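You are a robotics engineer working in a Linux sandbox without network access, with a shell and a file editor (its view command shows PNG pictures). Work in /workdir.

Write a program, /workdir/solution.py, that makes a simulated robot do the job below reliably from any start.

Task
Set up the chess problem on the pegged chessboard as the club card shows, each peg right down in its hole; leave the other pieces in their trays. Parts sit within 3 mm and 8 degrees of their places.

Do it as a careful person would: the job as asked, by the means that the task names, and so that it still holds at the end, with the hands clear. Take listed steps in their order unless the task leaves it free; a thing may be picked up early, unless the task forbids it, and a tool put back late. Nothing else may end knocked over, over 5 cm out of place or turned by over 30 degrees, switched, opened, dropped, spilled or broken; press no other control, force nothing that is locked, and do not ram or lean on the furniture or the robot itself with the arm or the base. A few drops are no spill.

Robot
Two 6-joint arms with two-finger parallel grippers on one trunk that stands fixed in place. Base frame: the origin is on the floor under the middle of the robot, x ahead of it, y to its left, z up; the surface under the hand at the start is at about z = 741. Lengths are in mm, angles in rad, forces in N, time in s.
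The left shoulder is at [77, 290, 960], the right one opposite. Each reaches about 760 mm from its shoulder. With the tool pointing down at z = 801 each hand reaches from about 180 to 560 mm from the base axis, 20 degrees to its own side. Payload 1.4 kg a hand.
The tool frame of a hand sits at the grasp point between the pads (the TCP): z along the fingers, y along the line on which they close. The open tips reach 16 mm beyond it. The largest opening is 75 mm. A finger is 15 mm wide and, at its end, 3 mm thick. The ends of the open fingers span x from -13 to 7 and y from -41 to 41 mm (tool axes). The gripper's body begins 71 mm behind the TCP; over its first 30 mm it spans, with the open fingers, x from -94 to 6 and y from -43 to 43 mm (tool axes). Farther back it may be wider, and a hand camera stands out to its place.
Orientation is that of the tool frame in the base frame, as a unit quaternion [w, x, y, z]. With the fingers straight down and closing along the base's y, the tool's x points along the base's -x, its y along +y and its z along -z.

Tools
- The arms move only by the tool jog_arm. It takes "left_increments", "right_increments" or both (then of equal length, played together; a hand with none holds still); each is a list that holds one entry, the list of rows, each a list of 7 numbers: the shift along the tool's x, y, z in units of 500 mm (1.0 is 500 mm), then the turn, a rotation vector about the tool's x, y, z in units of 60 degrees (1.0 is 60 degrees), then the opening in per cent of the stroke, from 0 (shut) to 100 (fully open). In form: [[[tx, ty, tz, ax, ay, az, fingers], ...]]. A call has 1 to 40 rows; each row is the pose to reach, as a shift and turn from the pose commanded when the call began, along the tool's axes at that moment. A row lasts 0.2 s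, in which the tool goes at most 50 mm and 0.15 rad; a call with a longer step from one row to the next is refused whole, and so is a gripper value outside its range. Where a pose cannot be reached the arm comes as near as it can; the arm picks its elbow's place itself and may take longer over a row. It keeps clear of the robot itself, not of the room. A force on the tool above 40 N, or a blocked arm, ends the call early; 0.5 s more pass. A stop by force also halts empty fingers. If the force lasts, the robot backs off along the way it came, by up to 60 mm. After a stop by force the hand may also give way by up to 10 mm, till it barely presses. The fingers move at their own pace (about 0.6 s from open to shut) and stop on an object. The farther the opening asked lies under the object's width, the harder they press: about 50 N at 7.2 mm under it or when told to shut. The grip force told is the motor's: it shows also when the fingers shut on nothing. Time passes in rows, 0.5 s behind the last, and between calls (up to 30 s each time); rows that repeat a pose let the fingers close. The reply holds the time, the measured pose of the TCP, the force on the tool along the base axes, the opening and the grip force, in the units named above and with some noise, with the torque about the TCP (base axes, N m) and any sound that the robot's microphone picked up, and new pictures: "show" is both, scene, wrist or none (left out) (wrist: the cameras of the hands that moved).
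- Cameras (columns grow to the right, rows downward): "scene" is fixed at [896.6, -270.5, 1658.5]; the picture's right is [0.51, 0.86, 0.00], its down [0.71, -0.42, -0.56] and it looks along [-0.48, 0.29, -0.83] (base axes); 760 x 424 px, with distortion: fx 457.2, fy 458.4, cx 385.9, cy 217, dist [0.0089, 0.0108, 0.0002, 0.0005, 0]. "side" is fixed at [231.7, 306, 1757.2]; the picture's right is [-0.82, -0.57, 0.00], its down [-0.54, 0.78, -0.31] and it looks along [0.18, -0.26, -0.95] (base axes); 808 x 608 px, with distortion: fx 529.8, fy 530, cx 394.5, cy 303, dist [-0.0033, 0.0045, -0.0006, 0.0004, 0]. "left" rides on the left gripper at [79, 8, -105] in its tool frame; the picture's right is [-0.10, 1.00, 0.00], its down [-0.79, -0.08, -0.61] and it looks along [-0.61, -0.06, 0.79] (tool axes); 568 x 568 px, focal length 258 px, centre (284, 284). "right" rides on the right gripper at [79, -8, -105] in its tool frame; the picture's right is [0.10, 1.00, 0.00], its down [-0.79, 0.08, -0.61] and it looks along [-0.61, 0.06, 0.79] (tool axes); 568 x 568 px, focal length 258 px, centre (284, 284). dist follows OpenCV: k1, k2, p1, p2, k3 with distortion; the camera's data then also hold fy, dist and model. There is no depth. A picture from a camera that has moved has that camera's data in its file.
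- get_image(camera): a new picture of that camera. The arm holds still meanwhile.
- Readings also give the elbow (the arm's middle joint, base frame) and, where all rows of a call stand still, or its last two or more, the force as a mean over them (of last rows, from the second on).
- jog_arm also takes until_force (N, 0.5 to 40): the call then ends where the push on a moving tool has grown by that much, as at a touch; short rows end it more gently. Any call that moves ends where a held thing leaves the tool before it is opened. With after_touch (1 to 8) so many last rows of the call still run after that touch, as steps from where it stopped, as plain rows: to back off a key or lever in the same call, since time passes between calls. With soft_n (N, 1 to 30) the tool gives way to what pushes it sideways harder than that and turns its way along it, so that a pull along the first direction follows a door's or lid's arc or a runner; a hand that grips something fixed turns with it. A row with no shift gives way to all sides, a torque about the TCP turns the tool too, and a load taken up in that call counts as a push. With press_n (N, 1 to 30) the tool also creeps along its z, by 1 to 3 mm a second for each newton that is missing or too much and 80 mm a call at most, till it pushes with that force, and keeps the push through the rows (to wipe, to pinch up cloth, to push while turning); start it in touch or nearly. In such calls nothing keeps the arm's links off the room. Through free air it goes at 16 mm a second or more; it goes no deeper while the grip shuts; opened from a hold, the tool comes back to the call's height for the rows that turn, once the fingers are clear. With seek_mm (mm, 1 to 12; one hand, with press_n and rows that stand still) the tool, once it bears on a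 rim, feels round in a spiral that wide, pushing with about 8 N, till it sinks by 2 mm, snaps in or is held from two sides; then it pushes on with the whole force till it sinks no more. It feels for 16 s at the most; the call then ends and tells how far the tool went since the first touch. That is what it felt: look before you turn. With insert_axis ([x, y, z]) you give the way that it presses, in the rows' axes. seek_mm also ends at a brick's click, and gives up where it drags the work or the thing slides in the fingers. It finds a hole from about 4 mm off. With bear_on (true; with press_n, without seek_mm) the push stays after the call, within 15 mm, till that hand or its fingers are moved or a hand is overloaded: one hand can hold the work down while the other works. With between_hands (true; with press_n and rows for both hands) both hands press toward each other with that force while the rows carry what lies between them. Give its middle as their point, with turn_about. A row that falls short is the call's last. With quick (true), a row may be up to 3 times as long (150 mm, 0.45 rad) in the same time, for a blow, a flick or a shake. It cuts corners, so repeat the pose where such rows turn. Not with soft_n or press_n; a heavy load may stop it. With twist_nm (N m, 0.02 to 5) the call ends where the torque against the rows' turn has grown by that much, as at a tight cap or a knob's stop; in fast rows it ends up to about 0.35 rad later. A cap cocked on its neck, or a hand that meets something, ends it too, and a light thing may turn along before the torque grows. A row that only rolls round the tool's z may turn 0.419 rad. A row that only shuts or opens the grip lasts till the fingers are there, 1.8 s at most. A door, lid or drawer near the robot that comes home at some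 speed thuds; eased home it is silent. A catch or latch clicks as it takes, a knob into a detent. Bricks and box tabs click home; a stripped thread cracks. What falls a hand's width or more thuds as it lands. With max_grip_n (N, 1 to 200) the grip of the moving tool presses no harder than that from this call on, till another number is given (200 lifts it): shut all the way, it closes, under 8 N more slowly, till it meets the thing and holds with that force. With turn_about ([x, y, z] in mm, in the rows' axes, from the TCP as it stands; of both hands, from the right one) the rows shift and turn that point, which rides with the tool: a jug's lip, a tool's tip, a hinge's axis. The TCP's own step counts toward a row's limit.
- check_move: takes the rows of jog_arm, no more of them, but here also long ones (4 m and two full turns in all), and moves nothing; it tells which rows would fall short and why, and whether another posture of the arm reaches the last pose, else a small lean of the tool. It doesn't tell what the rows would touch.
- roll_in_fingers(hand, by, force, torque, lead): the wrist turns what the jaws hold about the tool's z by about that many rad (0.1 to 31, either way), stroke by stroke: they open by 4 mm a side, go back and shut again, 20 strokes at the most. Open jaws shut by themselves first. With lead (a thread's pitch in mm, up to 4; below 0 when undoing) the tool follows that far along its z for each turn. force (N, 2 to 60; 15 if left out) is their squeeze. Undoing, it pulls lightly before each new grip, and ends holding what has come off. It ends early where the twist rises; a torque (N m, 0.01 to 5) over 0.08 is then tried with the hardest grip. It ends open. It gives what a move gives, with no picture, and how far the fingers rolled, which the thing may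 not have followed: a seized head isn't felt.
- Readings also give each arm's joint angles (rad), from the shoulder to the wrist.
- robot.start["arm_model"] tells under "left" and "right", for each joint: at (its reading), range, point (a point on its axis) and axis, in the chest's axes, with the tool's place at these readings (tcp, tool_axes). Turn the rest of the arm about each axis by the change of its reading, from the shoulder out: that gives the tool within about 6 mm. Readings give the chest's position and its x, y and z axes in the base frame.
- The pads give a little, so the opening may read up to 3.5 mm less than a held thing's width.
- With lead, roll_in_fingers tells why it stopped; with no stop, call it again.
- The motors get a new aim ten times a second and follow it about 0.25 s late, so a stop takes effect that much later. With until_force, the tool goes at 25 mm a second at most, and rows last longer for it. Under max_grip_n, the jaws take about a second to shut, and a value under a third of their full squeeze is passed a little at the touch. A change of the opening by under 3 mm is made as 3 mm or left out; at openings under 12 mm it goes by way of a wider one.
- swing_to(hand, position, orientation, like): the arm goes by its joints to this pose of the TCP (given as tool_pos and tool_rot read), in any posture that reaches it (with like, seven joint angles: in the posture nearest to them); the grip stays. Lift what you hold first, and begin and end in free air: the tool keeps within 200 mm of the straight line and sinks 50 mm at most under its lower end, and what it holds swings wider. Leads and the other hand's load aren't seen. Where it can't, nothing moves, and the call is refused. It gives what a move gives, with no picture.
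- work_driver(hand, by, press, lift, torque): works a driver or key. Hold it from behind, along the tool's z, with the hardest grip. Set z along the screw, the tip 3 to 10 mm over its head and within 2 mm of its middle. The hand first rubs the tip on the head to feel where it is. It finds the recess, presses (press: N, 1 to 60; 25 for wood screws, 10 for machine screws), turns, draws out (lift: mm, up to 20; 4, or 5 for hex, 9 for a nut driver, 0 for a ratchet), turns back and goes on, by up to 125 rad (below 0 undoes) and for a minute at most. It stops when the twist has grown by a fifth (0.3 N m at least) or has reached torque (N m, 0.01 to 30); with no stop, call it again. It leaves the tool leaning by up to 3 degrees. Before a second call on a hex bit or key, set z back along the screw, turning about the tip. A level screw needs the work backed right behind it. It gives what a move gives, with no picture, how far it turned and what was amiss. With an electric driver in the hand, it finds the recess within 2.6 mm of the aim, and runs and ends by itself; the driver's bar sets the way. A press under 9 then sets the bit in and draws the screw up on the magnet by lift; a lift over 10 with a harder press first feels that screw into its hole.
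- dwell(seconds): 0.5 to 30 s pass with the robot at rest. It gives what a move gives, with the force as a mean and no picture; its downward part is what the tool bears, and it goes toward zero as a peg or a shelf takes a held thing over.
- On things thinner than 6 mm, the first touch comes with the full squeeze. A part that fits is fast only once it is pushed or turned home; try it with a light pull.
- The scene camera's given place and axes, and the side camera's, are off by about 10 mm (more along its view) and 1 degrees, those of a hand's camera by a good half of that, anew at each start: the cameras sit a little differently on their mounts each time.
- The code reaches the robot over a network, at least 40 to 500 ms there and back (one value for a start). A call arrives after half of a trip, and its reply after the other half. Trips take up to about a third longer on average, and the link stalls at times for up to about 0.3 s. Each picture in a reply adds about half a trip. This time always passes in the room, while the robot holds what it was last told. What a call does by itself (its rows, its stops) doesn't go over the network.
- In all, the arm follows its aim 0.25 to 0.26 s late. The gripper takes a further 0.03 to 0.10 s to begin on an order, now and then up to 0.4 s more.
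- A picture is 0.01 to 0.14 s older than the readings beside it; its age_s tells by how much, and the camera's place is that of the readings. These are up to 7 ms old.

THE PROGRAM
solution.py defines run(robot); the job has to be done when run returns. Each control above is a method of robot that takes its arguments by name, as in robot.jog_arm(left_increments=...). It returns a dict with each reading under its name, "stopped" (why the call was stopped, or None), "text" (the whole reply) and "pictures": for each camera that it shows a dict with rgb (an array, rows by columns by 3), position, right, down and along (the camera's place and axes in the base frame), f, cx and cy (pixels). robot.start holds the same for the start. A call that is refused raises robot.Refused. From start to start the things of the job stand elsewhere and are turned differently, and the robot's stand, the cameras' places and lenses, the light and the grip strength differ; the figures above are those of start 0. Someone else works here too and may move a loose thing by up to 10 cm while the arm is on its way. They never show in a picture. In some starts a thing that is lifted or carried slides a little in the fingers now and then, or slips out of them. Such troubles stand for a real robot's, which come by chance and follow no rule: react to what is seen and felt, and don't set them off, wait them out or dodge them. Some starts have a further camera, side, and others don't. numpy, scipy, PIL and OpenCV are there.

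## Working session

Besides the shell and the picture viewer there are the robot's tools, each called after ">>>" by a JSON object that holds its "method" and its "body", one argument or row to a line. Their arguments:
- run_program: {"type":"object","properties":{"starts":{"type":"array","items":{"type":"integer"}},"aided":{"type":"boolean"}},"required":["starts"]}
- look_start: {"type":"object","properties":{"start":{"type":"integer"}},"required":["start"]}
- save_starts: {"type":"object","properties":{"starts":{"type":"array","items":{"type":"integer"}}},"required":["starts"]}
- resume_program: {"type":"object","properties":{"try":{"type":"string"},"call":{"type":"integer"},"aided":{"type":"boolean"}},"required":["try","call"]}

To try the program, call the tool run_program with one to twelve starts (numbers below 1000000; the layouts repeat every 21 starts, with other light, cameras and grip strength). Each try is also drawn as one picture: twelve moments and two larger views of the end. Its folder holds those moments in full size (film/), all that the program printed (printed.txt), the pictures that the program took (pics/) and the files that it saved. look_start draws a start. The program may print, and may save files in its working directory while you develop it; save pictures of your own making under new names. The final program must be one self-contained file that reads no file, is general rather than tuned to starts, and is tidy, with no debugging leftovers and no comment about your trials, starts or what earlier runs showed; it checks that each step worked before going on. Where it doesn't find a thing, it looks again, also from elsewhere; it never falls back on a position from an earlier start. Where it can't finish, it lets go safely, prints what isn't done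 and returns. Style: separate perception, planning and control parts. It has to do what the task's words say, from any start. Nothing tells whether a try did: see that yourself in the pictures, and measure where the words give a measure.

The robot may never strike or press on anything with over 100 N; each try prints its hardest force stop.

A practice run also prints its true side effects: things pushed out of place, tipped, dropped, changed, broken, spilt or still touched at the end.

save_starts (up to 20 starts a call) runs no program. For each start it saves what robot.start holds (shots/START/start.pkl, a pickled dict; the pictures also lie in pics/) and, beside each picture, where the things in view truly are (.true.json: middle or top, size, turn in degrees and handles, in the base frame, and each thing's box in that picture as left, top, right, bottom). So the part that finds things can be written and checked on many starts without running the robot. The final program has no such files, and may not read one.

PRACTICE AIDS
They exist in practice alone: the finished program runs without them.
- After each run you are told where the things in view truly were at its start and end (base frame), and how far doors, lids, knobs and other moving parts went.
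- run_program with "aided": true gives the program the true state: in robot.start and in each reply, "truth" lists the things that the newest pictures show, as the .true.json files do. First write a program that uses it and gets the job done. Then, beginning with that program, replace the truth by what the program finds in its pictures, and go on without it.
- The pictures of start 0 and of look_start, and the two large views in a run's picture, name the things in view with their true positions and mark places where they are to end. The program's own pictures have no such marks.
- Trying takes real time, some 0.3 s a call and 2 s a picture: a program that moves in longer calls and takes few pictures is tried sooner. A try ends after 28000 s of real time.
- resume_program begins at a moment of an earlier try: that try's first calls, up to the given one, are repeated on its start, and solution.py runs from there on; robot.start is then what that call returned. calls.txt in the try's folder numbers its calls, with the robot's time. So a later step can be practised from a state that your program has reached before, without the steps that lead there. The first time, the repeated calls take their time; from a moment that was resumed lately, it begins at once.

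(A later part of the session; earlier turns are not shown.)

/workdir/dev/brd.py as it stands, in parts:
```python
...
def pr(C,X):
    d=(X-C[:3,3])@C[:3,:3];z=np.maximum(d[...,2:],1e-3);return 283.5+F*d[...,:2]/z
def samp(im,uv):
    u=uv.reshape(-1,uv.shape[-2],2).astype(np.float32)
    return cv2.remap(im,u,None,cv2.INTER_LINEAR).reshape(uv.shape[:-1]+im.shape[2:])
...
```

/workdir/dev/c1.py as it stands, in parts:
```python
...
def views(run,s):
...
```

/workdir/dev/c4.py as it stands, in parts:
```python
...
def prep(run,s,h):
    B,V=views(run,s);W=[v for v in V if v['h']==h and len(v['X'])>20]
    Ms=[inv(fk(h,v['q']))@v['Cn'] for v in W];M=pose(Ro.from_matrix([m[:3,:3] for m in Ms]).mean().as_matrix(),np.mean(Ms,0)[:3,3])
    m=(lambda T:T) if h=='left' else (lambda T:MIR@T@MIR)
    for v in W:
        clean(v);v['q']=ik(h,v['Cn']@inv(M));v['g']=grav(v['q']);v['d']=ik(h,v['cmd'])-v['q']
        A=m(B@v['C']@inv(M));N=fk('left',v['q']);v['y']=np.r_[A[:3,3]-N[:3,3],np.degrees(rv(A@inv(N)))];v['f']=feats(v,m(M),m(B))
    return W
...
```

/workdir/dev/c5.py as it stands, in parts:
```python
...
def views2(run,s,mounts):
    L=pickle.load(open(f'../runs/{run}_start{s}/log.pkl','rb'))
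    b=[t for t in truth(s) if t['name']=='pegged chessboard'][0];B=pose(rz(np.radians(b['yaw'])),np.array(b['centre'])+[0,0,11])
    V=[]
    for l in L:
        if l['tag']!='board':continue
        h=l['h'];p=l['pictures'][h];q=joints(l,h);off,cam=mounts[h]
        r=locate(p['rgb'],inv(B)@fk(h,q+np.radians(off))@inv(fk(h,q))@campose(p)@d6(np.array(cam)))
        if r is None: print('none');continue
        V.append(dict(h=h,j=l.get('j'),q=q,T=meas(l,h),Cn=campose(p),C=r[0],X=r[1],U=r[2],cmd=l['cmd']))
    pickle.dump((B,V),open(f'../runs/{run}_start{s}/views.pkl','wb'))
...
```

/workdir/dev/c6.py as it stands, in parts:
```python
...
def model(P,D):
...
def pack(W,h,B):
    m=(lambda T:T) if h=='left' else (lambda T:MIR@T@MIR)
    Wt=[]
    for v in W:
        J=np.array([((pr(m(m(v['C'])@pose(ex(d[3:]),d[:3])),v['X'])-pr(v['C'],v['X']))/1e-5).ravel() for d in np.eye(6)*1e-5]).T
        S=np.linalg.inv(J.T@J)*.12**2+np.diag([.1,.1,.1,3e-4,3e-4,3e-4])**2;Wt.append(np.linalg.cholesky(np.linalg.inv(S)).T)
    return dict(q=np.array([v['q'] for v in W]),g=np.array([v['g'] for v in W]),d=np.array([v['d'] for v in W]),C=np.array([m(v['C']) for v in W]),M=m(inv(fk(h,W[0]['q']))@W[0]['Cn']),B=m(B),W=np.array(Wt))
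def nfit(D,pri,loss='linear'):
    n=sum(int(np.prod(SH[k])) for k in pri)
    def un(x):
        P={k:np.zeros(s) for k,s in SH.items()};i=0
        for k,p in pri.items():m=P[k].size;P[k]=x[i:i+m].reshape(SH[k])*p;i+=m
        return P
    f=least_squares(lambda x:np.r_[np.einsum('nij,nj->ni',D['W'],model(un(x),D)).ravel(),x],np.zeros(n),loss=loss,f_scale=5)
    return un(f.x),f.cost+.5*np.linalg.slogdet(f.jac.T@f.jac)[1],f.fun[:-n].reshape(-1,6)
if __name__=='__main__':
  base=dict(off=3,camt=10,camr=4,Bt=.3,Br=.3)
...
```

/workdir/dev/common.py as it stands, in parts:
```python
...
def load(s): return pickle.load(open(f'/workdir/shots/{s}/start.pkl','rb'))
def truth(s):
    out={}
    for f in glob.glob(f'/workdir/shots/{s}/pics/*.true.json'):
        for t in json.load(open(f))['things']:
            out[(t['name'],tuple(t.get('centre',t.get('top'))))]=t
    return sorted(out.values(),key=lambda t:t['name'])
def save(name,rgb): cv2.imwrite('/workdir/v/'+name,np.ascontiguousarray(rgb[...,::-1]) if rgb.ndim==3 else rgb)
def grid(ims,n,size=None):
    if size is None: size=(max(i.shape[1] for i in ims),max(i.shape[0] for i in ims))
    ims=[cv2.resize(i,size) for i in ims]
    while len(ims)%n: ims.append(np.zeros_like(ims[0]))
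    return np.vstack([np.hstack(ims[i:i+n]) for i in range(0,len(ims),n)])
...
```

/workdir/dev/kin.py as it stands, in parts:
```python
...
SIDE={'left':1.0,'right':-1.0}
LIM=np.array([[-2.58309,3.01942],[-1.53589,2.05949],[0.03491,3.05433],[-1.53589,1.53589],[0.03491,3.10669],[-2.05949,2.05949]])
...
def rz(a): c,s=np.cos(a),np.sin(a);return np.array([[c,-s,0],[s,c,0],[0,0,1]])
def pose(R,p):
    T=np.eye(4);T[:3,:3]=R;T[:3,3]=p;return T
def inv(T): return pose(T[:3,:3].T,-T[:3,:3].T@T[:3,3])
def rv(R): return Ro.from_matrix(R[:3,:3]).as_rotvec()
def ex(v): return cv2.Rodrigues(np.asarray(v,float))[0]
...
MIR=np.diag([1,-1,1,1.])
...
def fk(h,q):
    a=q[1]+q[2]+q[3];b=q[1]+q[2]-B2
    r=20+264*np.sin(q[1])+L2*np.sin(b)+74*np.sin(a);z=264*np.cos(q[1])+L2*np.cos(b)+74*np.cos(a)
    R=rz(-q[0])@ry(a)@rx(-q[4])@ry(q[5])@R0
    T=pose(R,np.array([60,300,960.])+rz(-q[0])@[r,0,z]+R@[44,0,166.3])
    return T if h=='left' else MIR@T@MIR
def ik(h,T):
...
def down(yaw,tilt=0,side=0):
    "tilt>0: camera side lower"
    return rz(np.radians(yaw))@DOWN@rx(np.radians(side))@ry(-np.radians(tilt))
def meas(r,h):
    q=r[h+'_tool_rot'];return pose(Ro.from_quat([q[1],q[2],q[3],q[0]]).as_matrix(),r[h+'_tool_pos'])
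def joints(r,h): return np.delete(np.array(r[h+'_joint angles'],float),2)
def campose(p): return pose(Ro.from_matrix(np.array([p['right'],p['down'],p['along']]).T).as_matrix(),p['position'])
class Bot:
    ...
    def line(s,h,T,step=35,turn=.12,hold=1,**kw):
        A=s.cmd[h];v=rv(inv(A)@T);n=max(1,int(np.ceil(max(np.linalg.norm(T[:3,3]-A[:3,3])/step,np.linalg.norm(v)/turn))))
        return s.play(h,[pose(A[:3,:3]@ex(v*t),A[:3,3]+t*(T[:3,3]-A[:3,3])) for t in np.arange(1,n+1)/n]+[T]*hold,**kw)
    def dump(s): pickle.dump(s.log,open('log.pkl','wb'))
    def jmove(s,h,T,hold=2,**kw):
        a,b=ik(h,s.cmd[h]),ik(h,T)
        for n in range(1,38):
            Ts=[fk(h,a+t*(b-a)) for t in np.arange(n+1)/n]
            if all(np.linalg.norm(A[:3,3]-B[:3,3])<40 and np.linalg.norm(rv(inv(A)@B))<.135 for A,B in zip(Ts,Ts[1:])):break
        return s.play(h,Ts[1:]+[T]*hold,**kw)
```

```bash
cd /workdir/dev; cat > p1.py <<'E'
from c6 import *
from common import *
base=dict(off=3,camt=10,camr=4,Bt=.1,Br=.1,cross=1)
PM={}
for h in SIDE:
    W=prep('005',0,h)+prep('003',0,h);B=views('005',0)[0];D=pack(W,h,B)
    P,c,e=nfit(D,base,'cauchy');W=[v for v,k in zip(W,abs(model(P,D)[:,:3]).max(1)<12) if k];D=pack(W,h,B);P,c,e=nfit(D,base);PM[h]=(P,D['M'])
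pickle.dump(PM,open('pm0.pkl','wb'))
E
python3 p1.py; cat > p2.py <<'E'
from brd import *
from common import *
PM=pickle.load(open('/workdir/dev/pm0.pkl','rb'))
def cam0(l,h):
    P,M=PM[h];q=joints(l,h);q=q+np.radians(P['off']+(q-[.4,.8,1.1,1,1.57,0])@P['cross'])
    C=fk('left',q)@pose(M[:3,:3]@ex(np.radians(P['camr'])),M[:3,3]+P['camt'])
    return C if h=='left' else MIR@C@MIR
def rect(rgb,C,o,a,b,ra,rb,s=10,step=5):
    u=np.arange(ra[0],ra[1],1/s);v=np.arange(rb[0],rb[1],1/s)
    X=o+u[None,:,None]*a+v[:,None,None]*b;uv=pr(C,X).astype('f4');im=cv2.remap(rgb,uv,None,cv2.INTER_CUBIC)
    im=(255*(im/255)**.7).astype('u1');ov=im.copy()
    for x in range(int(np.ceil(ra[0]/step))*step,ra[1],step):
        cv2.line(ov,(int((x-ra[0])*s),0),(int((x-ra[0])*s),9999),(0,0,255),1);cv2.putText(im,str(x),(int((x-ra[0])*s)+1,10),0,.35,(255,255,255));cv2.putText(ov,str(x),(int((x-ra[0])*s)+1,10),0,.35,(255,255,255))
    for x in range(int(np.ceil(rb[0]/step))*step,rb[1],step):
        cv2.line(ov,(0,int((x-rb[0])*s)),(9999,int((x-rb[0])*s)),(0,0,255),1)
        for i in (im,ov):cv2.putText(i,str(x),(0,int((x-rb[0])*s)-1),0,.35,(255,255,255))
    return cv2.addWeighted(im,.75,ov,.25,0)
if __name__=='__main__':
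  L=pickle.load(open('../runs/005_start0/log.pkl','rb'))
  ims=[]
  for name,k,c,ax in (('white pegged king',4,[462,329,755],(175,93)),('white pegged queen',2,[588,237,758],(168,85))):
    l=[l for l in L if l['tag']==name][k];C=cam0(l,l['h']);y,t=np.radians(ax);a=np.array([np.sin(y)*np.sin(t),-np.cos(y)*np.sin(t),np.cos(t)])
    if 'queen' in name:a[:2]*=-1
    b=np.cross(a,c-C[:3,3]);b/=np.linalg.norm(b)
    ims.append(rect(l['pictures'][l['h']]['rgb'],C,np.array(c),a,b,(-45,45),(-20,20)))
  H=[l for l in L if l['tag']=='hand']
  for k in (2,3):
    l=H[k];P,M=PM['left'];q=joints(l,'left');T=fk('left',q+np.radians(P['off']+(q-[.4,.8,1.1,1,1.57,0])@P['cross']))
    ims.append(rect(l['pictures']['right']['rgb'],cam0(l,'right'),T[:3,3],T[:3,0],T[:3,2],*(((-110,40),(-40,27),6,10) if k==2 else ((-300,300),(-240,27),1.5,20))))
  for name,k in (('white pegged rook',4),('black pegged rook',0)):
    l=[l for l in L if l['tag']==name][k];c=[595,361,758] if k else [530,-276,758];R=rz(np.radians(-96))
    ims.append(rect(l['pictures'][l['h']]['rgb'],cam0(l,l['h']),np.array(c),R[:,1],R[:,0],(-300,300),(-133,133),1.5,20))
  save('a.png',grid(ims,2))
  for s in range(21):
    T=truth(s)+truth(s+21 if s<19 else s);o=set()
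    for col in ('white','black'):
        tr=[t for t in T if t['name']==col+' chessmen tray']
        if not tr:continue
        for t in T:
            if t['name'].startswith(col+' peg') and t['tilt']==0 and t['yaw']==tr[0]['yaw']: o.add(col[0]+t['name'][13:16]+str((rz(np.radians(tr[0]['yaw'])).T@(np.array(t['centre'])-tr[0]['centre']))[:2].round()))
    if s in (0,4,6,10,14):print(sorted(o))
E
python3 p2.py
```

```text
['bkni[60.  5.]', 'bque[ -0. -64.]', 'broo[ 60. -64.]', 'wbis[-60.   5.]', 'wroo[-59. -66.]']
['bkni[60.  5.]', 'bque[  0. -65.]', 'wbis[-61.   5.]', 'wroo[-61. -65.]']
['bkni[60.  4.]', 'bque[ -0. -65.]', 'wbis[-61.   6.]', 'wkin[ -0. -65.]', 'wroo[-61. -64.]']
['bkni[60.  6.]', 'bque[  0. -65.]', 'wbis[-60.   4.]', 'wkin[  0. -65.]', 'wque[61.  5.]', 'wroo[-59. -66.]']
['bkni[60.  5.]', 'bkni[61.  5.]', 'bpaw[-60. -65.]', 'bque[  0. -65.]', 'bque[ -1. -65.]', 'broo[ 60. -65.]', 'wbis[-60.   5.]', 'wkin[  0. -64.]', 'wkin[  0. -65.]', 'wroo[-60. -64.]', 'wroo[-60. -65.]']
```

View /workdir/v/a.png

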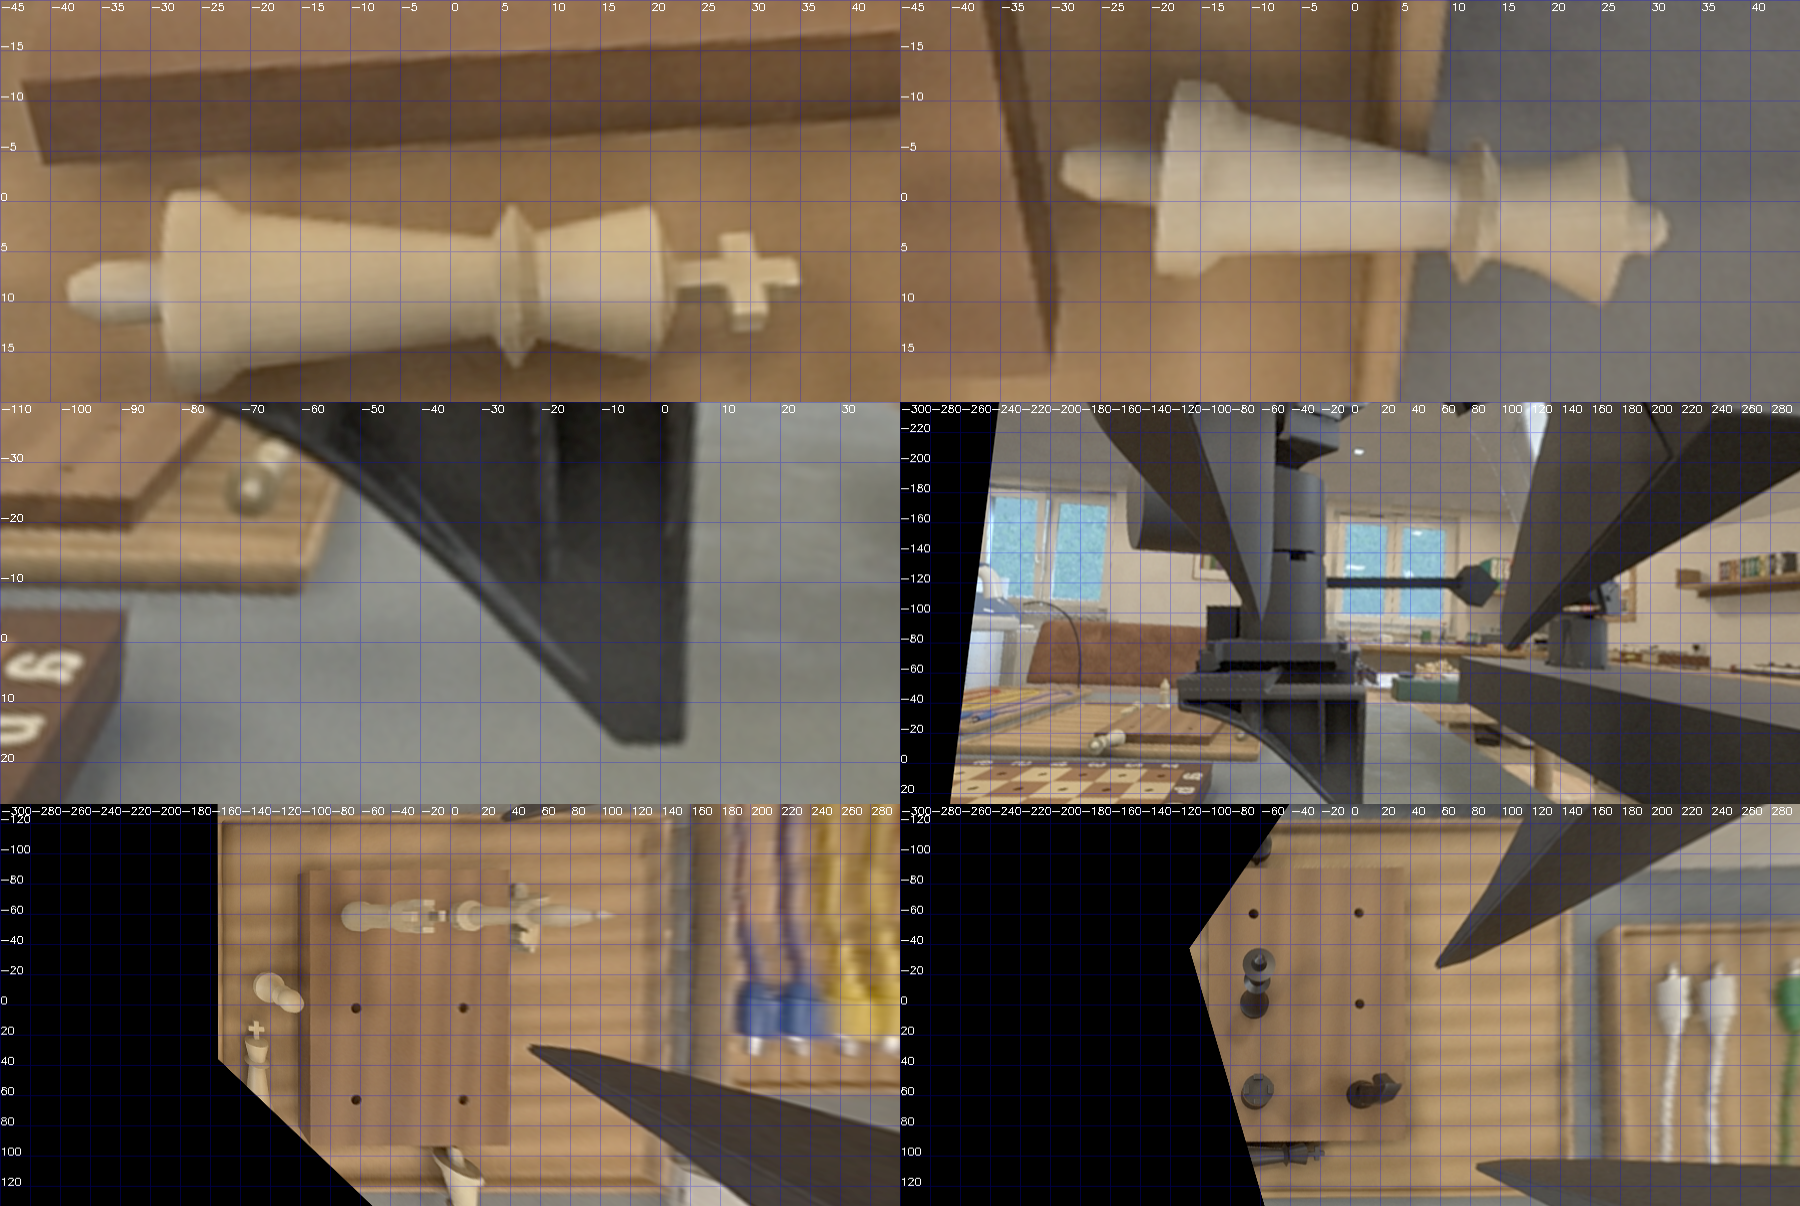

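```bash
cd /workdir/dev; python3 -c "
from common import *
L=pickle.load(open('../runs/005_start0/log.pkl','rb'))
I=[l['pictures']['left']['rgb'].astype('f4') for l in L if l['h']=='left' and 'left' in l.get('pictures',{})]
m=np.mean(I,0)[240:540,30:530];m=cv2.resize(m,None,fx=3.6,fy=3.6,interpolation=cv2.INTER_CUBIC);m=np.clip(255*(np.maximum(m,0)/140)**.8,0,255).astype('u1')
o=m.copy()
for x in range(40,530,20):cv2.line(o,(int((x-30+.5)*3.6),0),(int((x-30+.5)*3.6),2000),(0,255,255));cv2.putText(m,str(x),(int((x-30)*3.6),12),0,.45,(0,0,0))
for y in range(260,540,20):cv2.line(o,(0,int((y-240+.5)*3.6)),(2000,int((y-240+.5)*3.6)),(0,255,255));cv2.putText(m,str(y),(0,int((y-240)*3.6)),0,.45,(0,0,0))
save('a.png',cv2.addWeighted(m,.85,o,.15,0))
"
```

```text
(no output)
```

View /workdir/v/a.png

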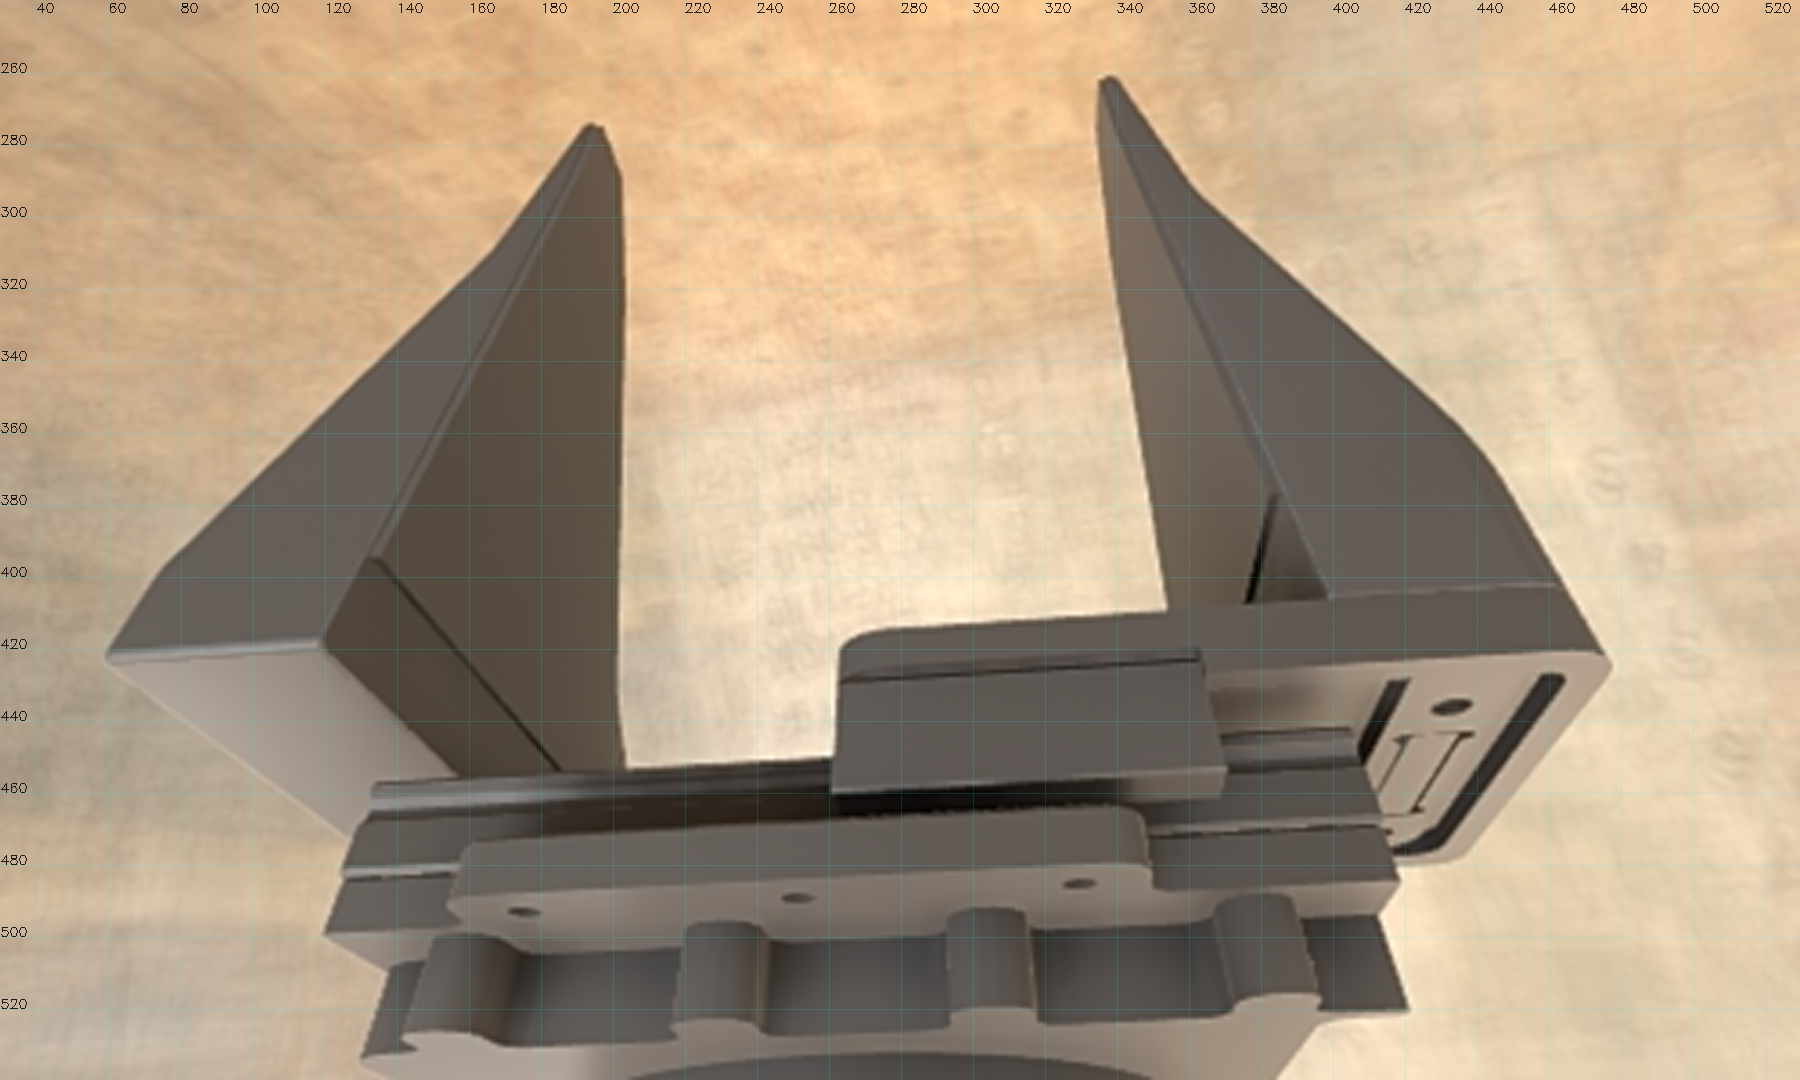

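```bash
cd /workdir/dev; cat > f1.py <<'E'
from brd import *
from common import *
from scipy.optimize import least_squares
np.set_printoptions(precision=2,suppress=True,linewidth=200)
Ms={h:[inv(fk(h,joints(load(s),h)))@campose(load(s)['pictures'][h]) for s in range(40)] for h in SIDE}
M={h:pose(Ro.from_matrix([m[:3,:3] for m in Ms[h]]).mean().as_matrix(),np.mean(Ms[h],0)[:3,3]) for h in SIDE}
FL=np.diag([-1,1,1,1.]);M['right']=MIR@M['right']@FL
print(M['left'].round(4).tolist(),M['right'].round(4).tolist())
C0=M['left'].copy();C0[:3,3]+=[3.7,10,3]
spec=[(59,422,0,6,-1),(75,398,0,6,-1),(165,313,0,6,-1),(192,275,0,6,-1),(196.5,274.5,0,6,-1),(202,289,1,-37.5,-1),(203,330,1,-37.5,-1),(201,425,1,-39,-1),
(212,452.7,0,-5,0),(250,450.5,0,-5,0),(261,447,0,6,1),(263,422,0,6,1),(276,414,0,6,1),(340,409.7,0,6,1),
(350,385,1,38,1),(339,310,1,37.5,1),(334.5,276,1,37.5,1),(335,262,0,6,1),(339.5,261,0,6,1),(362,293,0,6,1),(434,357,0,6,1),(444,369,0,6,1),(475,420,0,6,1)]
V0=[]
for u,v,ax,val,m in spec:
    d=C0[:3,:3]@[(u-283.5)/F,(v-283.5)/F,1];V0.append(C0[:3,3]+d*(val-C0[ax,3])/d[ax])
V0=np.array(V0);MV=np.array([s[4] for s in spec])
SEG=np.array([(i,i+1) for i in [0,1,2,3,4,5,6,8,10,12,14,15,16,17,18,19,21]])
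S=[]
for a,b in SEG:
    n=max(1,int(np.linalg.norm(np.subtract(spec[a][:2],spec[b][:2]))/5));S+=[(a,b,t) for t in (np.arange(n)+.5)/n]
Sa,Sb,St=np.array(S).T;Sa=Sa.astype(int);Sb=Sb.astype(int);St=St[:,None]
def pts(V,C,w):
    V=V+np.outer(MV,[0,(w-75)/2,0]);u=pr(C,V);t=u[Sb]-u[Sa];t/=np.linalg.norm(t,axis=1)[:,None]
    return pr(C,V[Sa]*(1-St)+V[Sb]*St),np.c_[t[:,1],-t[:,0]]
def search(g,u,n,R):
    t=np.arange(-R-1,R+1.01,.5);p=samp(g,u[:,None]+t[:,None]*n[:,None]);d=p[:,3:-1]-p[:,1:-3];k=np.clip(d.argmax(1),1,d.shape[1]-2);i=np.arange(len(u))
    a,b,c=d[i,k-1],d[i,k],d[i,k+1];o=t[2:-2][k]+.5*np.clip(.5*(a-c)/np.minimum(a-2*b+c,-1e-6),-1,1)
    return u+o[:,None]*n,np.clip((b-3)/10,0,1)
D=[]
for s in range(40):
    for h in SIDE:D.append([load(s)['pictures'][h]['rgb'],h,74.9,(s,h)])
for s in (0,5):
    for l in pickle.load(open(f'../runs/003_start{s}/log.pkl','rb')):
        if l['tag']=='fing':D+=[[l['pictures'][l['h']]['rgb'],l['h'],l[l['h']+'_grip_width'],(s,l['h'])]]*1
Cs={}
for d in D:
    g=d[0].astype('f4').mean(2);d[0]=g=np.ascontiguousarray(g[:,::-1]) if d[1]=='right' else g
    if d[3] in Cs:continue
    C=M[d[1]].copy()
    for sg,st,n in ((4,2.5,10),(1.5,1,3)):
        b=cv2.GaussianBlur(np.log(np.minimum(g,110)+10),(0,0),sg);_,nn=pts(V0,C,75);X=V0[Sa]*(1-St)+V0[Sb]*St
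        o=np.stack(np.meshgrid(*[np.arange(-n,n+1)*st]*3),-1).reshape(-1,3);u=pr(C,X[None]-o[:,None])
        sc=np.clip(samp(b,u+nn*sg)-samp(b,u-nn*sg),-.1,.25).mean(1);C[:3,3]+=o[sc.argmax()]
    Cs[d[3]]=C
keys=list(Cs);x={k:np.r_[Cs[k][:3,3]-M[k[1]][:3,3],0,0,0] for k in keys};V=V0.copy()
def cam(k,p): return pose(M[k[1]][:3,:3]@ex(np.radians(p[3:])),M[k[1]][:3,3]+p[:3])
nv=V.size
for it,R in enumerate((8,6,4,4,3,3,2,2,2,2,2,2)):
    N=nv+6*len(keys);H=np.zeros((N,N));b=np.zeros(N);E=[]
    for g,h,w,k in D:
        C=cam(k,x[k]);u,n=pts(V,C,w);t,wt=search(g,u,n,R);r=((t-u)*n).sum(1);wt=wt/(1+(r/(R/5))**2)/.3**2*(1 if w>74 else 5);E.append(np.median(abs(r)))
        J=np.array([((pts(V+e.reshape(-1,3)*.01,C,w)[0]-u)*n).sum(1)/.01 for e in np.eye(nv)]+[((pts(V,cam(k,x[k]+e*.01),w)[0]-u)*n).sum(1)/.01 for e in np.eye(6)]).T
        idx=np.r_[np.arange(nv),nv+6*keys.index(k)+np.arange(6)];H[np.ix_(idx,idx)]+=J.T@(J*wt[:,None]);b[idx]+=J.T@(wt*r)
    cur=np.r_[V.ravel(),np.ravel([x[k] for k in keys])];mu=np.r_[V0.ravel(),np.zeros(6*len(keys))];pw=1/np.r_[np.full(nv,3.),np.tile([10,10,10,.6,.6,.6],len(keys))]**2
    H+=np.diag(pw);b+=pw*(mu-cur)
    for cons,val in (({4*3:.5,17*3:.5},6.3),({4*3+1:1,17*3+1:1},0),({4*3+2:.5,17*3+2:.5},16)):
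        a=np.zeros(N);a[list(cons)]=list(cons.values());H+=1e4*np.outer(a,a);b+=1e4*a*(val-a@cur)
    cur+=np.linalg.solve(H,b);V=cur[:nv].reshape(-1,3);x=dict(zip(keys,cur[nv:].reshape(-1,6)))
print(np.median(E),np.sort(E)[-6:]);print(np.c_[V,MV].round(2).tolist())
X=np.array(list(x.values()));Xc=X[:,:3]@M['left'][:3,:3];print(X.mean(0),X.std(0),abs(X).max(0),Xc.std(0),abs(Xc).max(0));print(x[0,'left'],x[0,'right'])
E
python3 f1.py
```

```text
[[-0.0974, -0.787, -0.6093, 79.4424], [0.9952, -0.077, -0.0596, 5.875], [-0.0001, -0.6122, 0.7907, -106.0775], [0.0, 0.0, 0.0, 1.0]] [[-0.0974, -0.787, -0.6092, 78.6763], [0.9952, -0.0768, -0.0599, 7.5385], [0.0004, -0.6122, 0.7907, -104.6126], [0.0, 0.0, 0.0, 1.0]]
0.160808980464933 [0.78 0.8  0.82 0.91 0.99 1.08]
[[6.29, -61.05, -65.53, -1.0], [6.54, -60.83, -54.12, -1.0], [6.56, -43.71, -13.64, -1.0], [5.92, -40.62, 6.83, -1.0], [6.78, -38.24, 15.23, -1.0], [-5.92, -37.74, 16.72, -1.0], [-19.13, -37.97, 3.36, -1.0], [-55.59, -40.34, -37.5, -1.0], [-1.87, -15.13, -69.35, 0.0], [-1.73, -3.18, -69.42, 0.0], [5.22, 2.36, -74.88, 1.0], [4.88, 2.18, -68.36, 1.0], [5.66, 6.13, -63.01, 1.0], [5.99, 25.08, -63.2, 1.0], [-45.34, 38.9, -27.17, 1.0], [-18.69, 37.07, 2.34, 1.0], [-4.44, 36.89, 16.7, 1.0], [5.82, 38.24, 16.76, 1.0], [5.99, 39.94, 8.93, 1.0], [6.48, 43.63, -13.4, 1.0], [7.0, 58.42, -49.97, 1.0], [5.09, 60.08, -54.35, 1.0], [4.62, 60.42, -70.27, 1.0]]
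[-0.01  0.43  3.52  0.03  0.27 -0.02] [5.25 3.34 6.57 0.4  0.52 0.36] [17.84  8.7  22.01  1.25  2.22  0.88] [3.4  4.99 6.73] [ 9.01 21.59 17.96]
[1.21 8.7  6.88 0.14 1.03 0.53] [-7.72 -0.81  9.3  -0.57 -0.12  0.09]
```

```bash
cd /workdir/dev; python3 - <<'E'
s=open('f1.py').read()
s=s.replace("(({4*3:.5,17*3:.5},6.3),({4*3+1:1,17*3+1:1},0),({4*3+2:.5,17*3+2:.5},16))","[({i*3:1},6.3) for i in (0,1,2,3,4,17,18,19,20,21,22,10,11,12,13)]+[({i*3+2:1},16) for i in (3,4,5)]+[({a*3+c:1,b_*3+c:(1 if c==1 else -1)},0) for a,b_ in ((2,19),(3,18),(4,17),(5,16),(6,15)) for c in range(3)]+[({4*3+1:1,5*3+1:-1},0)]")
s=s.replace("print(np.median(E)","""ims=[]
for g,h,w,k in D[:4]+D[81:84]+D[-3:-2]:
    u=pr(cam(k,x[k]),V+np.outer(MV,[0,(w-75)/2,0]))
    for j in (4,17):
        c=u[j]+[0,12];im=cv2.cvtColor(np.clip(cv2.resize(cv2.getRectSubPix(g,(41,41),tuple(c)),None,fx=5,fy=5,interpolation=cv2.INTER_CUBIC)*1.7,0,255).astype('u1'),8)
        cv2.polylines(im,[((u-c+20.5)*5-.5).round().astype('i4')],False,(255,0,0));ims.append(im)
save('a.png',grid(ims,8))
print(np.median(E)""")
open('f1.py','w').write(s)
E
python3 f1.py | tail -4
```

```text
0.1583303920924543 [0.93 1.14 1.46 1.52 1.66 1.79]
[[6.3, -62.33, -65.41, -1.0], [6.3, -62.2, -52.7, -1.0], [6.3, -44.74, -10.89, -1.0], [6.29, -40.05, 16.0, -1.0], [6.3, -37.38, 16.0, -1.0], [-4.89, -37.38, 16.0, -1.0], [-17.58, -37.56, 2.76, -1.0], [-55.01, -40.2, -37.84, -1.0], [-1.38, -15.13, -68.75, 0.0], [-1.19, -3.19, -68.86, 0.0], [6.31, 2.5, -74.58, 1.0], [6.31, 2.44, -68.06, 1.0], [6.3, 6.12, -62.39, 1.0], [6.3, 25.05, -62.42, 1.0], [-44.89, 39.36, -27.56, 1.0], [-17.58, 37.54, 2.76, 1.0], [-4.89, 37.38, 16.0, 1.0], [6.3, 37.38, 16.0, 1.0], [6.3, 40.06, 16.0, 1.0], [6.31, 44.75, -10.88, 1.0], [6.32, 60.4, -48.82, 1.0], [6.29, 60.54, -53.16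, 1.0], [6.27, 60.57, -68.12, 1.0]]
[ 1.39  0.62  3.43  0.21  0.3  -0.01] [5.36 3.36 6.68 0.41 0.55 0.38] [20.07  9.43 21.96  1.44  2.78  0.86] [3.46 5.12 6.82] [10.12 23.99 17.49]
[3.   9.27 6.58 0.39 0.96 0.54] [-6.36 -0.6   9.02 -0.18 -0.11  0.05]
```

View /workdir/v/a.png

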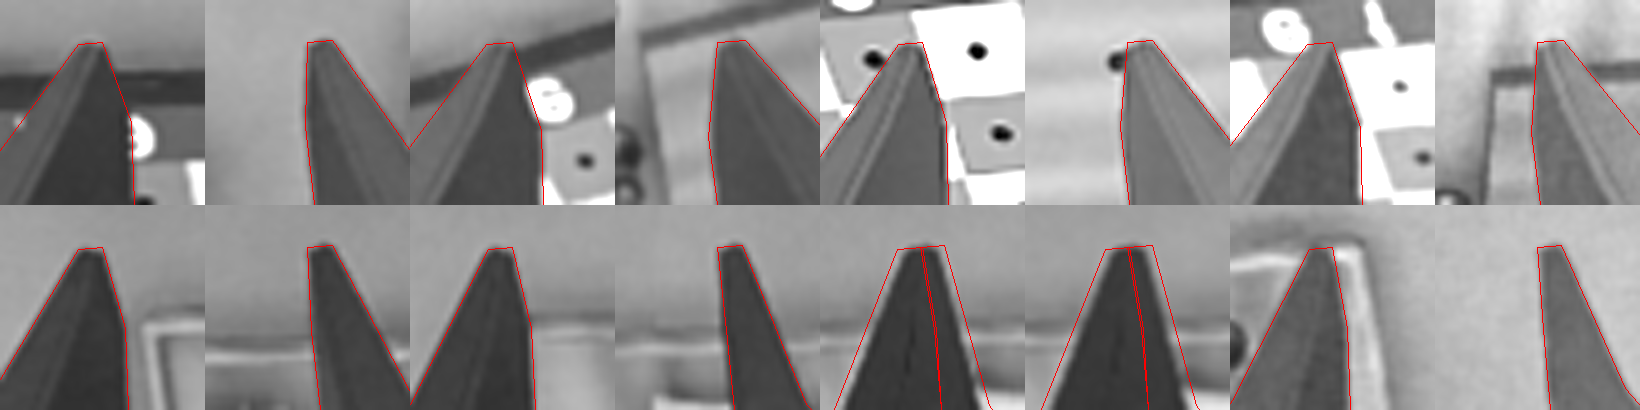

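```bash
cd /workdir/dev; cat > h1.py <<'E'
from kin import *
from scipy.optimize import least_squares
np.set_printoptions(precision=2,suppress=True,linewidth=200)
import kin;kin.LIM[:,0]-=1;kin.LIM[:,1]+=1
for run in ('003_start0','003_start5','005_start0'):
  L=pickle.load(open(f'../runs/{run}/log.pkl','rb'))
  for h in SIDE:
    W=[l for l in L if l['h']==h];rows=[]
    for a,b in zip(W,W[1:]):
        A,B=a['cmd'],b['cmd'];P=pose(B[:3,:3]@ex(rv(inv(B)@A)*.25),B[:3,3]*.75+.25*A[:3,3])
        if ik(h,P) is None or ik(h,B)[2]<.75:continue
        rows.append((B,joints(b,h),ik(h,B)-ik(h,P)))
    dq=np.array([r[2] for r in rows]);q=np.array([r[1] for r in rows]);ok=abs(dq)>.015
    def d(x): 
        D=pose(ex(x[3:6]/1e3),x[:3]);return 1e3*(np.array([ik(h,D@r[0]) for r in rows])-q)
    f=least_squares(lambda x:np.r_[(d(x)-x[6:12]*np.sign(dq)-x[12:])[ok],x*.05],np.zeros(18),loss='soft_l1');x=f.x
    e=d(x)-x[6:12]*np.sign(dq)-x[12:];print(run,h,'init',x[:6],'f',x[6:12],'sag',x[12:],'rms',np.array([e[ok[:,j],j].std() for j in range(6)]))
E
python3 h1.py
```

```text
003_start0 left init [ 1.7  -4.04  1.57 -3.53 -2.39  0.27] f [ 0.82  3.93 -0.96  4.19  5.8   6.85] sag [ 1.01 -4.4   1.41  2.71 -1.54  1.3 ] rms [1.55 2.34 4.45 2.5  2.29 1.97]
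003_start0 right init [-2.86 -6.1  -0.37 -6.89  2.53 -1.88] f [1.18 2.71 2.41 4.78 3.97 6.93] sag [ 0.66  5.02 -5.    7.07  6.66  0.28] rms [2.18 2.12 4.77 3.88 2.34 2.38]
003_start5 left init [-3.89  6.38 -0.22  5.63  4.86 -0.13] f [1.04 4.68 3.63 5.86 2.78 4.94] sag [-1.82  9.33 -7.32  5.07  5.58 -0.63] rms [1.72 3.55 6.66 3.36 2.32 2.03]
003_start5 right init [-3.61  4.78  3.35  4.97  2.34 -0.67] f [1.22 2.22 6.79 6.61 5.69 6.47] sag [ -0.11  -3.84 -10.83   8.52  -5.66   4.22] rms [1.22 3.42 7.94 4.13 2.39 3.12]
005_start0 left init [ 0.27  6.22  0.36  4.67  0.51 -0.21] f [-0.27  3.18  0.87  3.79  5.03  6.49] sag [-0.54  1.5  -7.22  4.17  4.72 -4.19] rms [ 2.95  3.55 10.01  5.75  2.77  2.61]
005_start0 right init [-3.57 -0.31  1.39  0.89  3.05  0.1 ] f [0.6  3.6  3.02 4.83 5.69 6.76] sag [-1.18  1.12  1.43  1.74 -1.15 -2.33] rms [2.58 3.17 5.18 5.28 2.24 3.27]
```

```bash
cd /workdir/dev; cat > e3.py <<'E'
def run(robot):
    np.set_printoptions(precision=1,suppress=True,linewidth=200)
    b=Bot(robot);h='left'
    T=pose(down(-25,45),[600,50,900]);r=b.jmove(h,T);out=[]
    def P(r): return meas(r,h)[:3,3]-T[:3,3]
    print('arr',P(r))
    for k in range(2):print('dwell',P(robot.dwell(seconds=2)))
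    for k in range(2):print('still',P(b.line(h,T,hold=5)))
    for ax in range(3):
        o=[]
        for s in [1,2,3,4,5,6,5,4,3,2,1,0,-1,-2,-3,-4,-3,-2,-1,0]:
            U=T.copy();U[ax,3]+=s;o.append(np.r_[s,P(b.line(h,U,hold=1))])
        print(np.array(o).T)
    for step in (1,3):
      o=[]
      for k in range(5):
        U=T.copy();U[:3,3]+=[np.random.uniform(-5,5),np.random.uniform(-5,5),15];b.line(h,U);a=P(b.line(h,T,step=step));U=T.copy();U[2,3]-=13;o.append(np.r_[a,P(b.line(h,U,step=step))])
      print(np.array(o))
    q=Ro.from_matrix(T[:3,:3]).as_quat()
    print(P(robot.swing_to(hand=h,position=[600,50,900],orientation=[q[3],*q[:3]])))
E
cat kin.py e3.py > ../solution.py
```

```text
(no output)
```

>>> {"method": "run_program", "body": {
  "starts": [0],
  "aided": true
}}

```text
start 0: the program ran to its end; ended at 147 s after 96 calls; force stops 0; side effects: none; picture: runs/006_start0/film.png
truly, at the start (base frame, mm): pegged chessboard middle [575.0, 14.0, 752.0], turned -97.0 degrees; white pegged king middle [462.0, 329.0, 755.0], turned 175.0 degrees; white pegged pawn middle [475.0, 387.0, 766.0], turned 138.0 degrees; white pegged knight middle [650.0, 414.0, 754.0], turned 12.0 degrees; white pegged queen middle [588.0, 237.0, 758.0], turned 168.0 degrees; black pegged pawn middle [417.0, -161.0, 766.0], turned -15.0 degrees; black pegged rook middle [460.0, -329.0, 771.0], turned -96.0 degrees; black pegged king middle [469.0, -370.0, 755.0], turned 86.0 degrees; black pegged pawn middle [479.0, -165.0, 766.0], turned 38.0 degrees; black pegged queen middle [466.0, -269.0, 778.0], turned -96.0 degrees; black chessmen tray middle [530.0, -276.0, 750.0], turned -96.0 degrees; black pegged knight middle [529.0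, -336.0, 773.0], turned -96.0 degrees; white chessmen tray middle [595.0, 361.0, 750.0], turned -96.0 degrees; white pegged rook middle [536.0, 427.0, 771.0], turned -96.0 degrees
truly, at the end (base frame, mm): pegged chessboard middle [575.0, 14.0, 752.0], turned -97.0 degrees; white pegged king middle [462.0, 329.0, 755.0], turned 175.0 degrees; white pegged pawn middle [475.0, 387.0, 766.0], turned 138.0 degrees; white pegged knight middle [650.0, 414.0, 754.0], turned 12.0 degrees; white pegged queen middle [588.0, 237.0, 758.0], turned 168.0 degrees; black pegged pawn middle [417.0, -161.0, 766.0], turned -15.0 degrees; black pegged rook middle [460.0, -329.0, 771.0], turned -96.0 degrees; black pegged king middle [469.0, -370.0, 755.0], turned 86.0 degrees; black pegged pawn middle [479.0, -165.0, 766.0], turned 38.0 degrees; chess club card middle [839.0, 7.0, 874.0], turned -94.0 degrees; black pegged queen middle [466.0, -269.0, 778.0], turned -96.0 degrees; white chessmen tray middle [595.0, 361.0, 750.0], turned -96.0 degrees; black chessmen tray middle [530.0, -276.0, 750.0], turned -96.0 degrees; blue patch plug middle [804.0, 329.0, 752.0], turned 174.0 degrees; blue patch plug middle [834.0, 326.0, 752.0], turned 174.0 degrees; white pegged bishop middle [606.0, 420.0, 775.0], turned -96.0 degrees
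arr [ 0.  -0.4  1.1]
dwell [ 0.  -0.4  1.1]
dwell [ 0.  -0.4  1.1]
still [ 0.  -0.4  1.1]
still [ 0.  -0.4  1.1]
[[ 1.   2.   3.   4.   5.   6.   5.   4.   3.   2.   1.   0.  -1.  -2.  -3.  -4.  -3.  -2.  -1.   0. ]
 [ 0.   1.9  2.7  4.7  5.   6.9  5.   2.7  2.5  1.4 -0.3 -0.6 -2.  -2.6 -2.6 -4.7 -4.7 -3.4 -0.8  0. ]
 [-0.4 -0.4 -0.7 -0.5  0.6  0.5  0.7  1.   1.1  1.   0.7  0.9  1.1  0.6  0.6  1.1  1.1  0.4  0.2  0. ]
 [ 1.1  0.9  1.   1.8  1.1  2.1 -0.7 -3.5 -2.2 -2.8 -3.  -3.3 -2.2 -2.1 -2.1 -2.9 -3.1 -1.   1.5  2.7]]
[[ 1.   2.   3.   4.   5.   6.   5.   4.   3.   2.   1.   0.  -1.  -2.  -3.  -4.  -3.  -2.  -1.   0. ]
 [ 0.4  0.8  1.2  1.2  0.4  0.1  0.1 -0.1  0.6 -0.1 -0.5  0.   1.2  1.3  0.8  1.   0.3  0.3 -0.8 -1.2]
 [ 1.1  2.1  3.   3.   4.7  5.7  5.7  4.9  3.7  2.9  1.7  0.3 -0.4 -1.9 -2.9 -4.2 -2.4 -2.4 -0.5  0.3]
 [ 2.7  2.9  2.7  2.6  1.1 -0.3 -0.3 -0.4  1.   0.6  0.6  1.9  1.9  2.6  2.8  2.5  0.8  0.8 -1.6 -2.1]]
[[ 1.   2.   3.   4.   5.   6.   5.   4.   3.   2.   1.   0.  -1.  -2.  -3.  -4.  -3.  -2.  -1.   0. ]
 [-1.2 -0.7  0.1  0.5  0.8  0.4 -0.1 -0.9 -1.3 -1.4 -1.7 -1.6 -1.6 -1.7 -1.3 -1.2 -1.2 -0.1 -0.3  0.4]
 [ 0.3  0.  -0.3 -0.3 -0.9 -0.5 -0.7  0.2  0.7  0.8  0.6  0.7  0.3  0.7  0.8  0.8  1.  -0.5 -0.9 -0.4]
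 [-2.1 -1.8 -0.5  1.   2.1  2.6  2.7  1.1  0.2 -0.5 -1.6 -1.6 -3.  -3.6 -3.5 -3.8 -3.5 -1.2 -0.8 -0.2]]
[[ -0.5   1.1  -3.1  -1.    1.4 -13.4]
 [ -0.4   1.2   1.2   0.    0.7 -10.5]
 [ -0.8   1.4   1.   -0.5   0.6 -10.4]
 [ -1.    0.9   1.6  -0.9   0.5 -12.8]
 [ -0.6   0.8   1.3  -0.9   0.2 -12.2]]
[[  0.4   0.7   2.   -0.4   1.  -11.9]
 [ -0.3   0.6   1.7  -0.2   0.3 -11.3]
 [ -0.9   0.7   2.1  -0.1  -0.1 -10.8]
 [  0.    0.6   1.4  -0.1   0.6 -12.1]
 [ -1.4   0.4  -3.3  -0.8   0.6 -12. ]]
[-0.1 -0.5 -2.6]
```

```bash
cd /workdir; head -7 runs/006_start0/printed.txt
```

```text
arr [ 0.  -0.4  1.1]
dwell [ 0.  -0.4  1.1]
dwell [ 0.  -0.4  1.1]
still [ 0.  -0.4  1.1]
still [ 0.  -0.4  1.1]
[[ 1.   2.   3.   4.   5.   6.   5.   4.   3.   2.   1.   0.  -1.  -2.  -3.  -4.  -3.  -2.  -1.   0. ]
 [ 0.   1.9  2.7  4.7  5.   6.9  5.   2.7  2.5  1.4 -0.3 -0.6 -2.  -2.6 -2.6 -4.7 -4.7 -3.4 -0.8  0. ]
```

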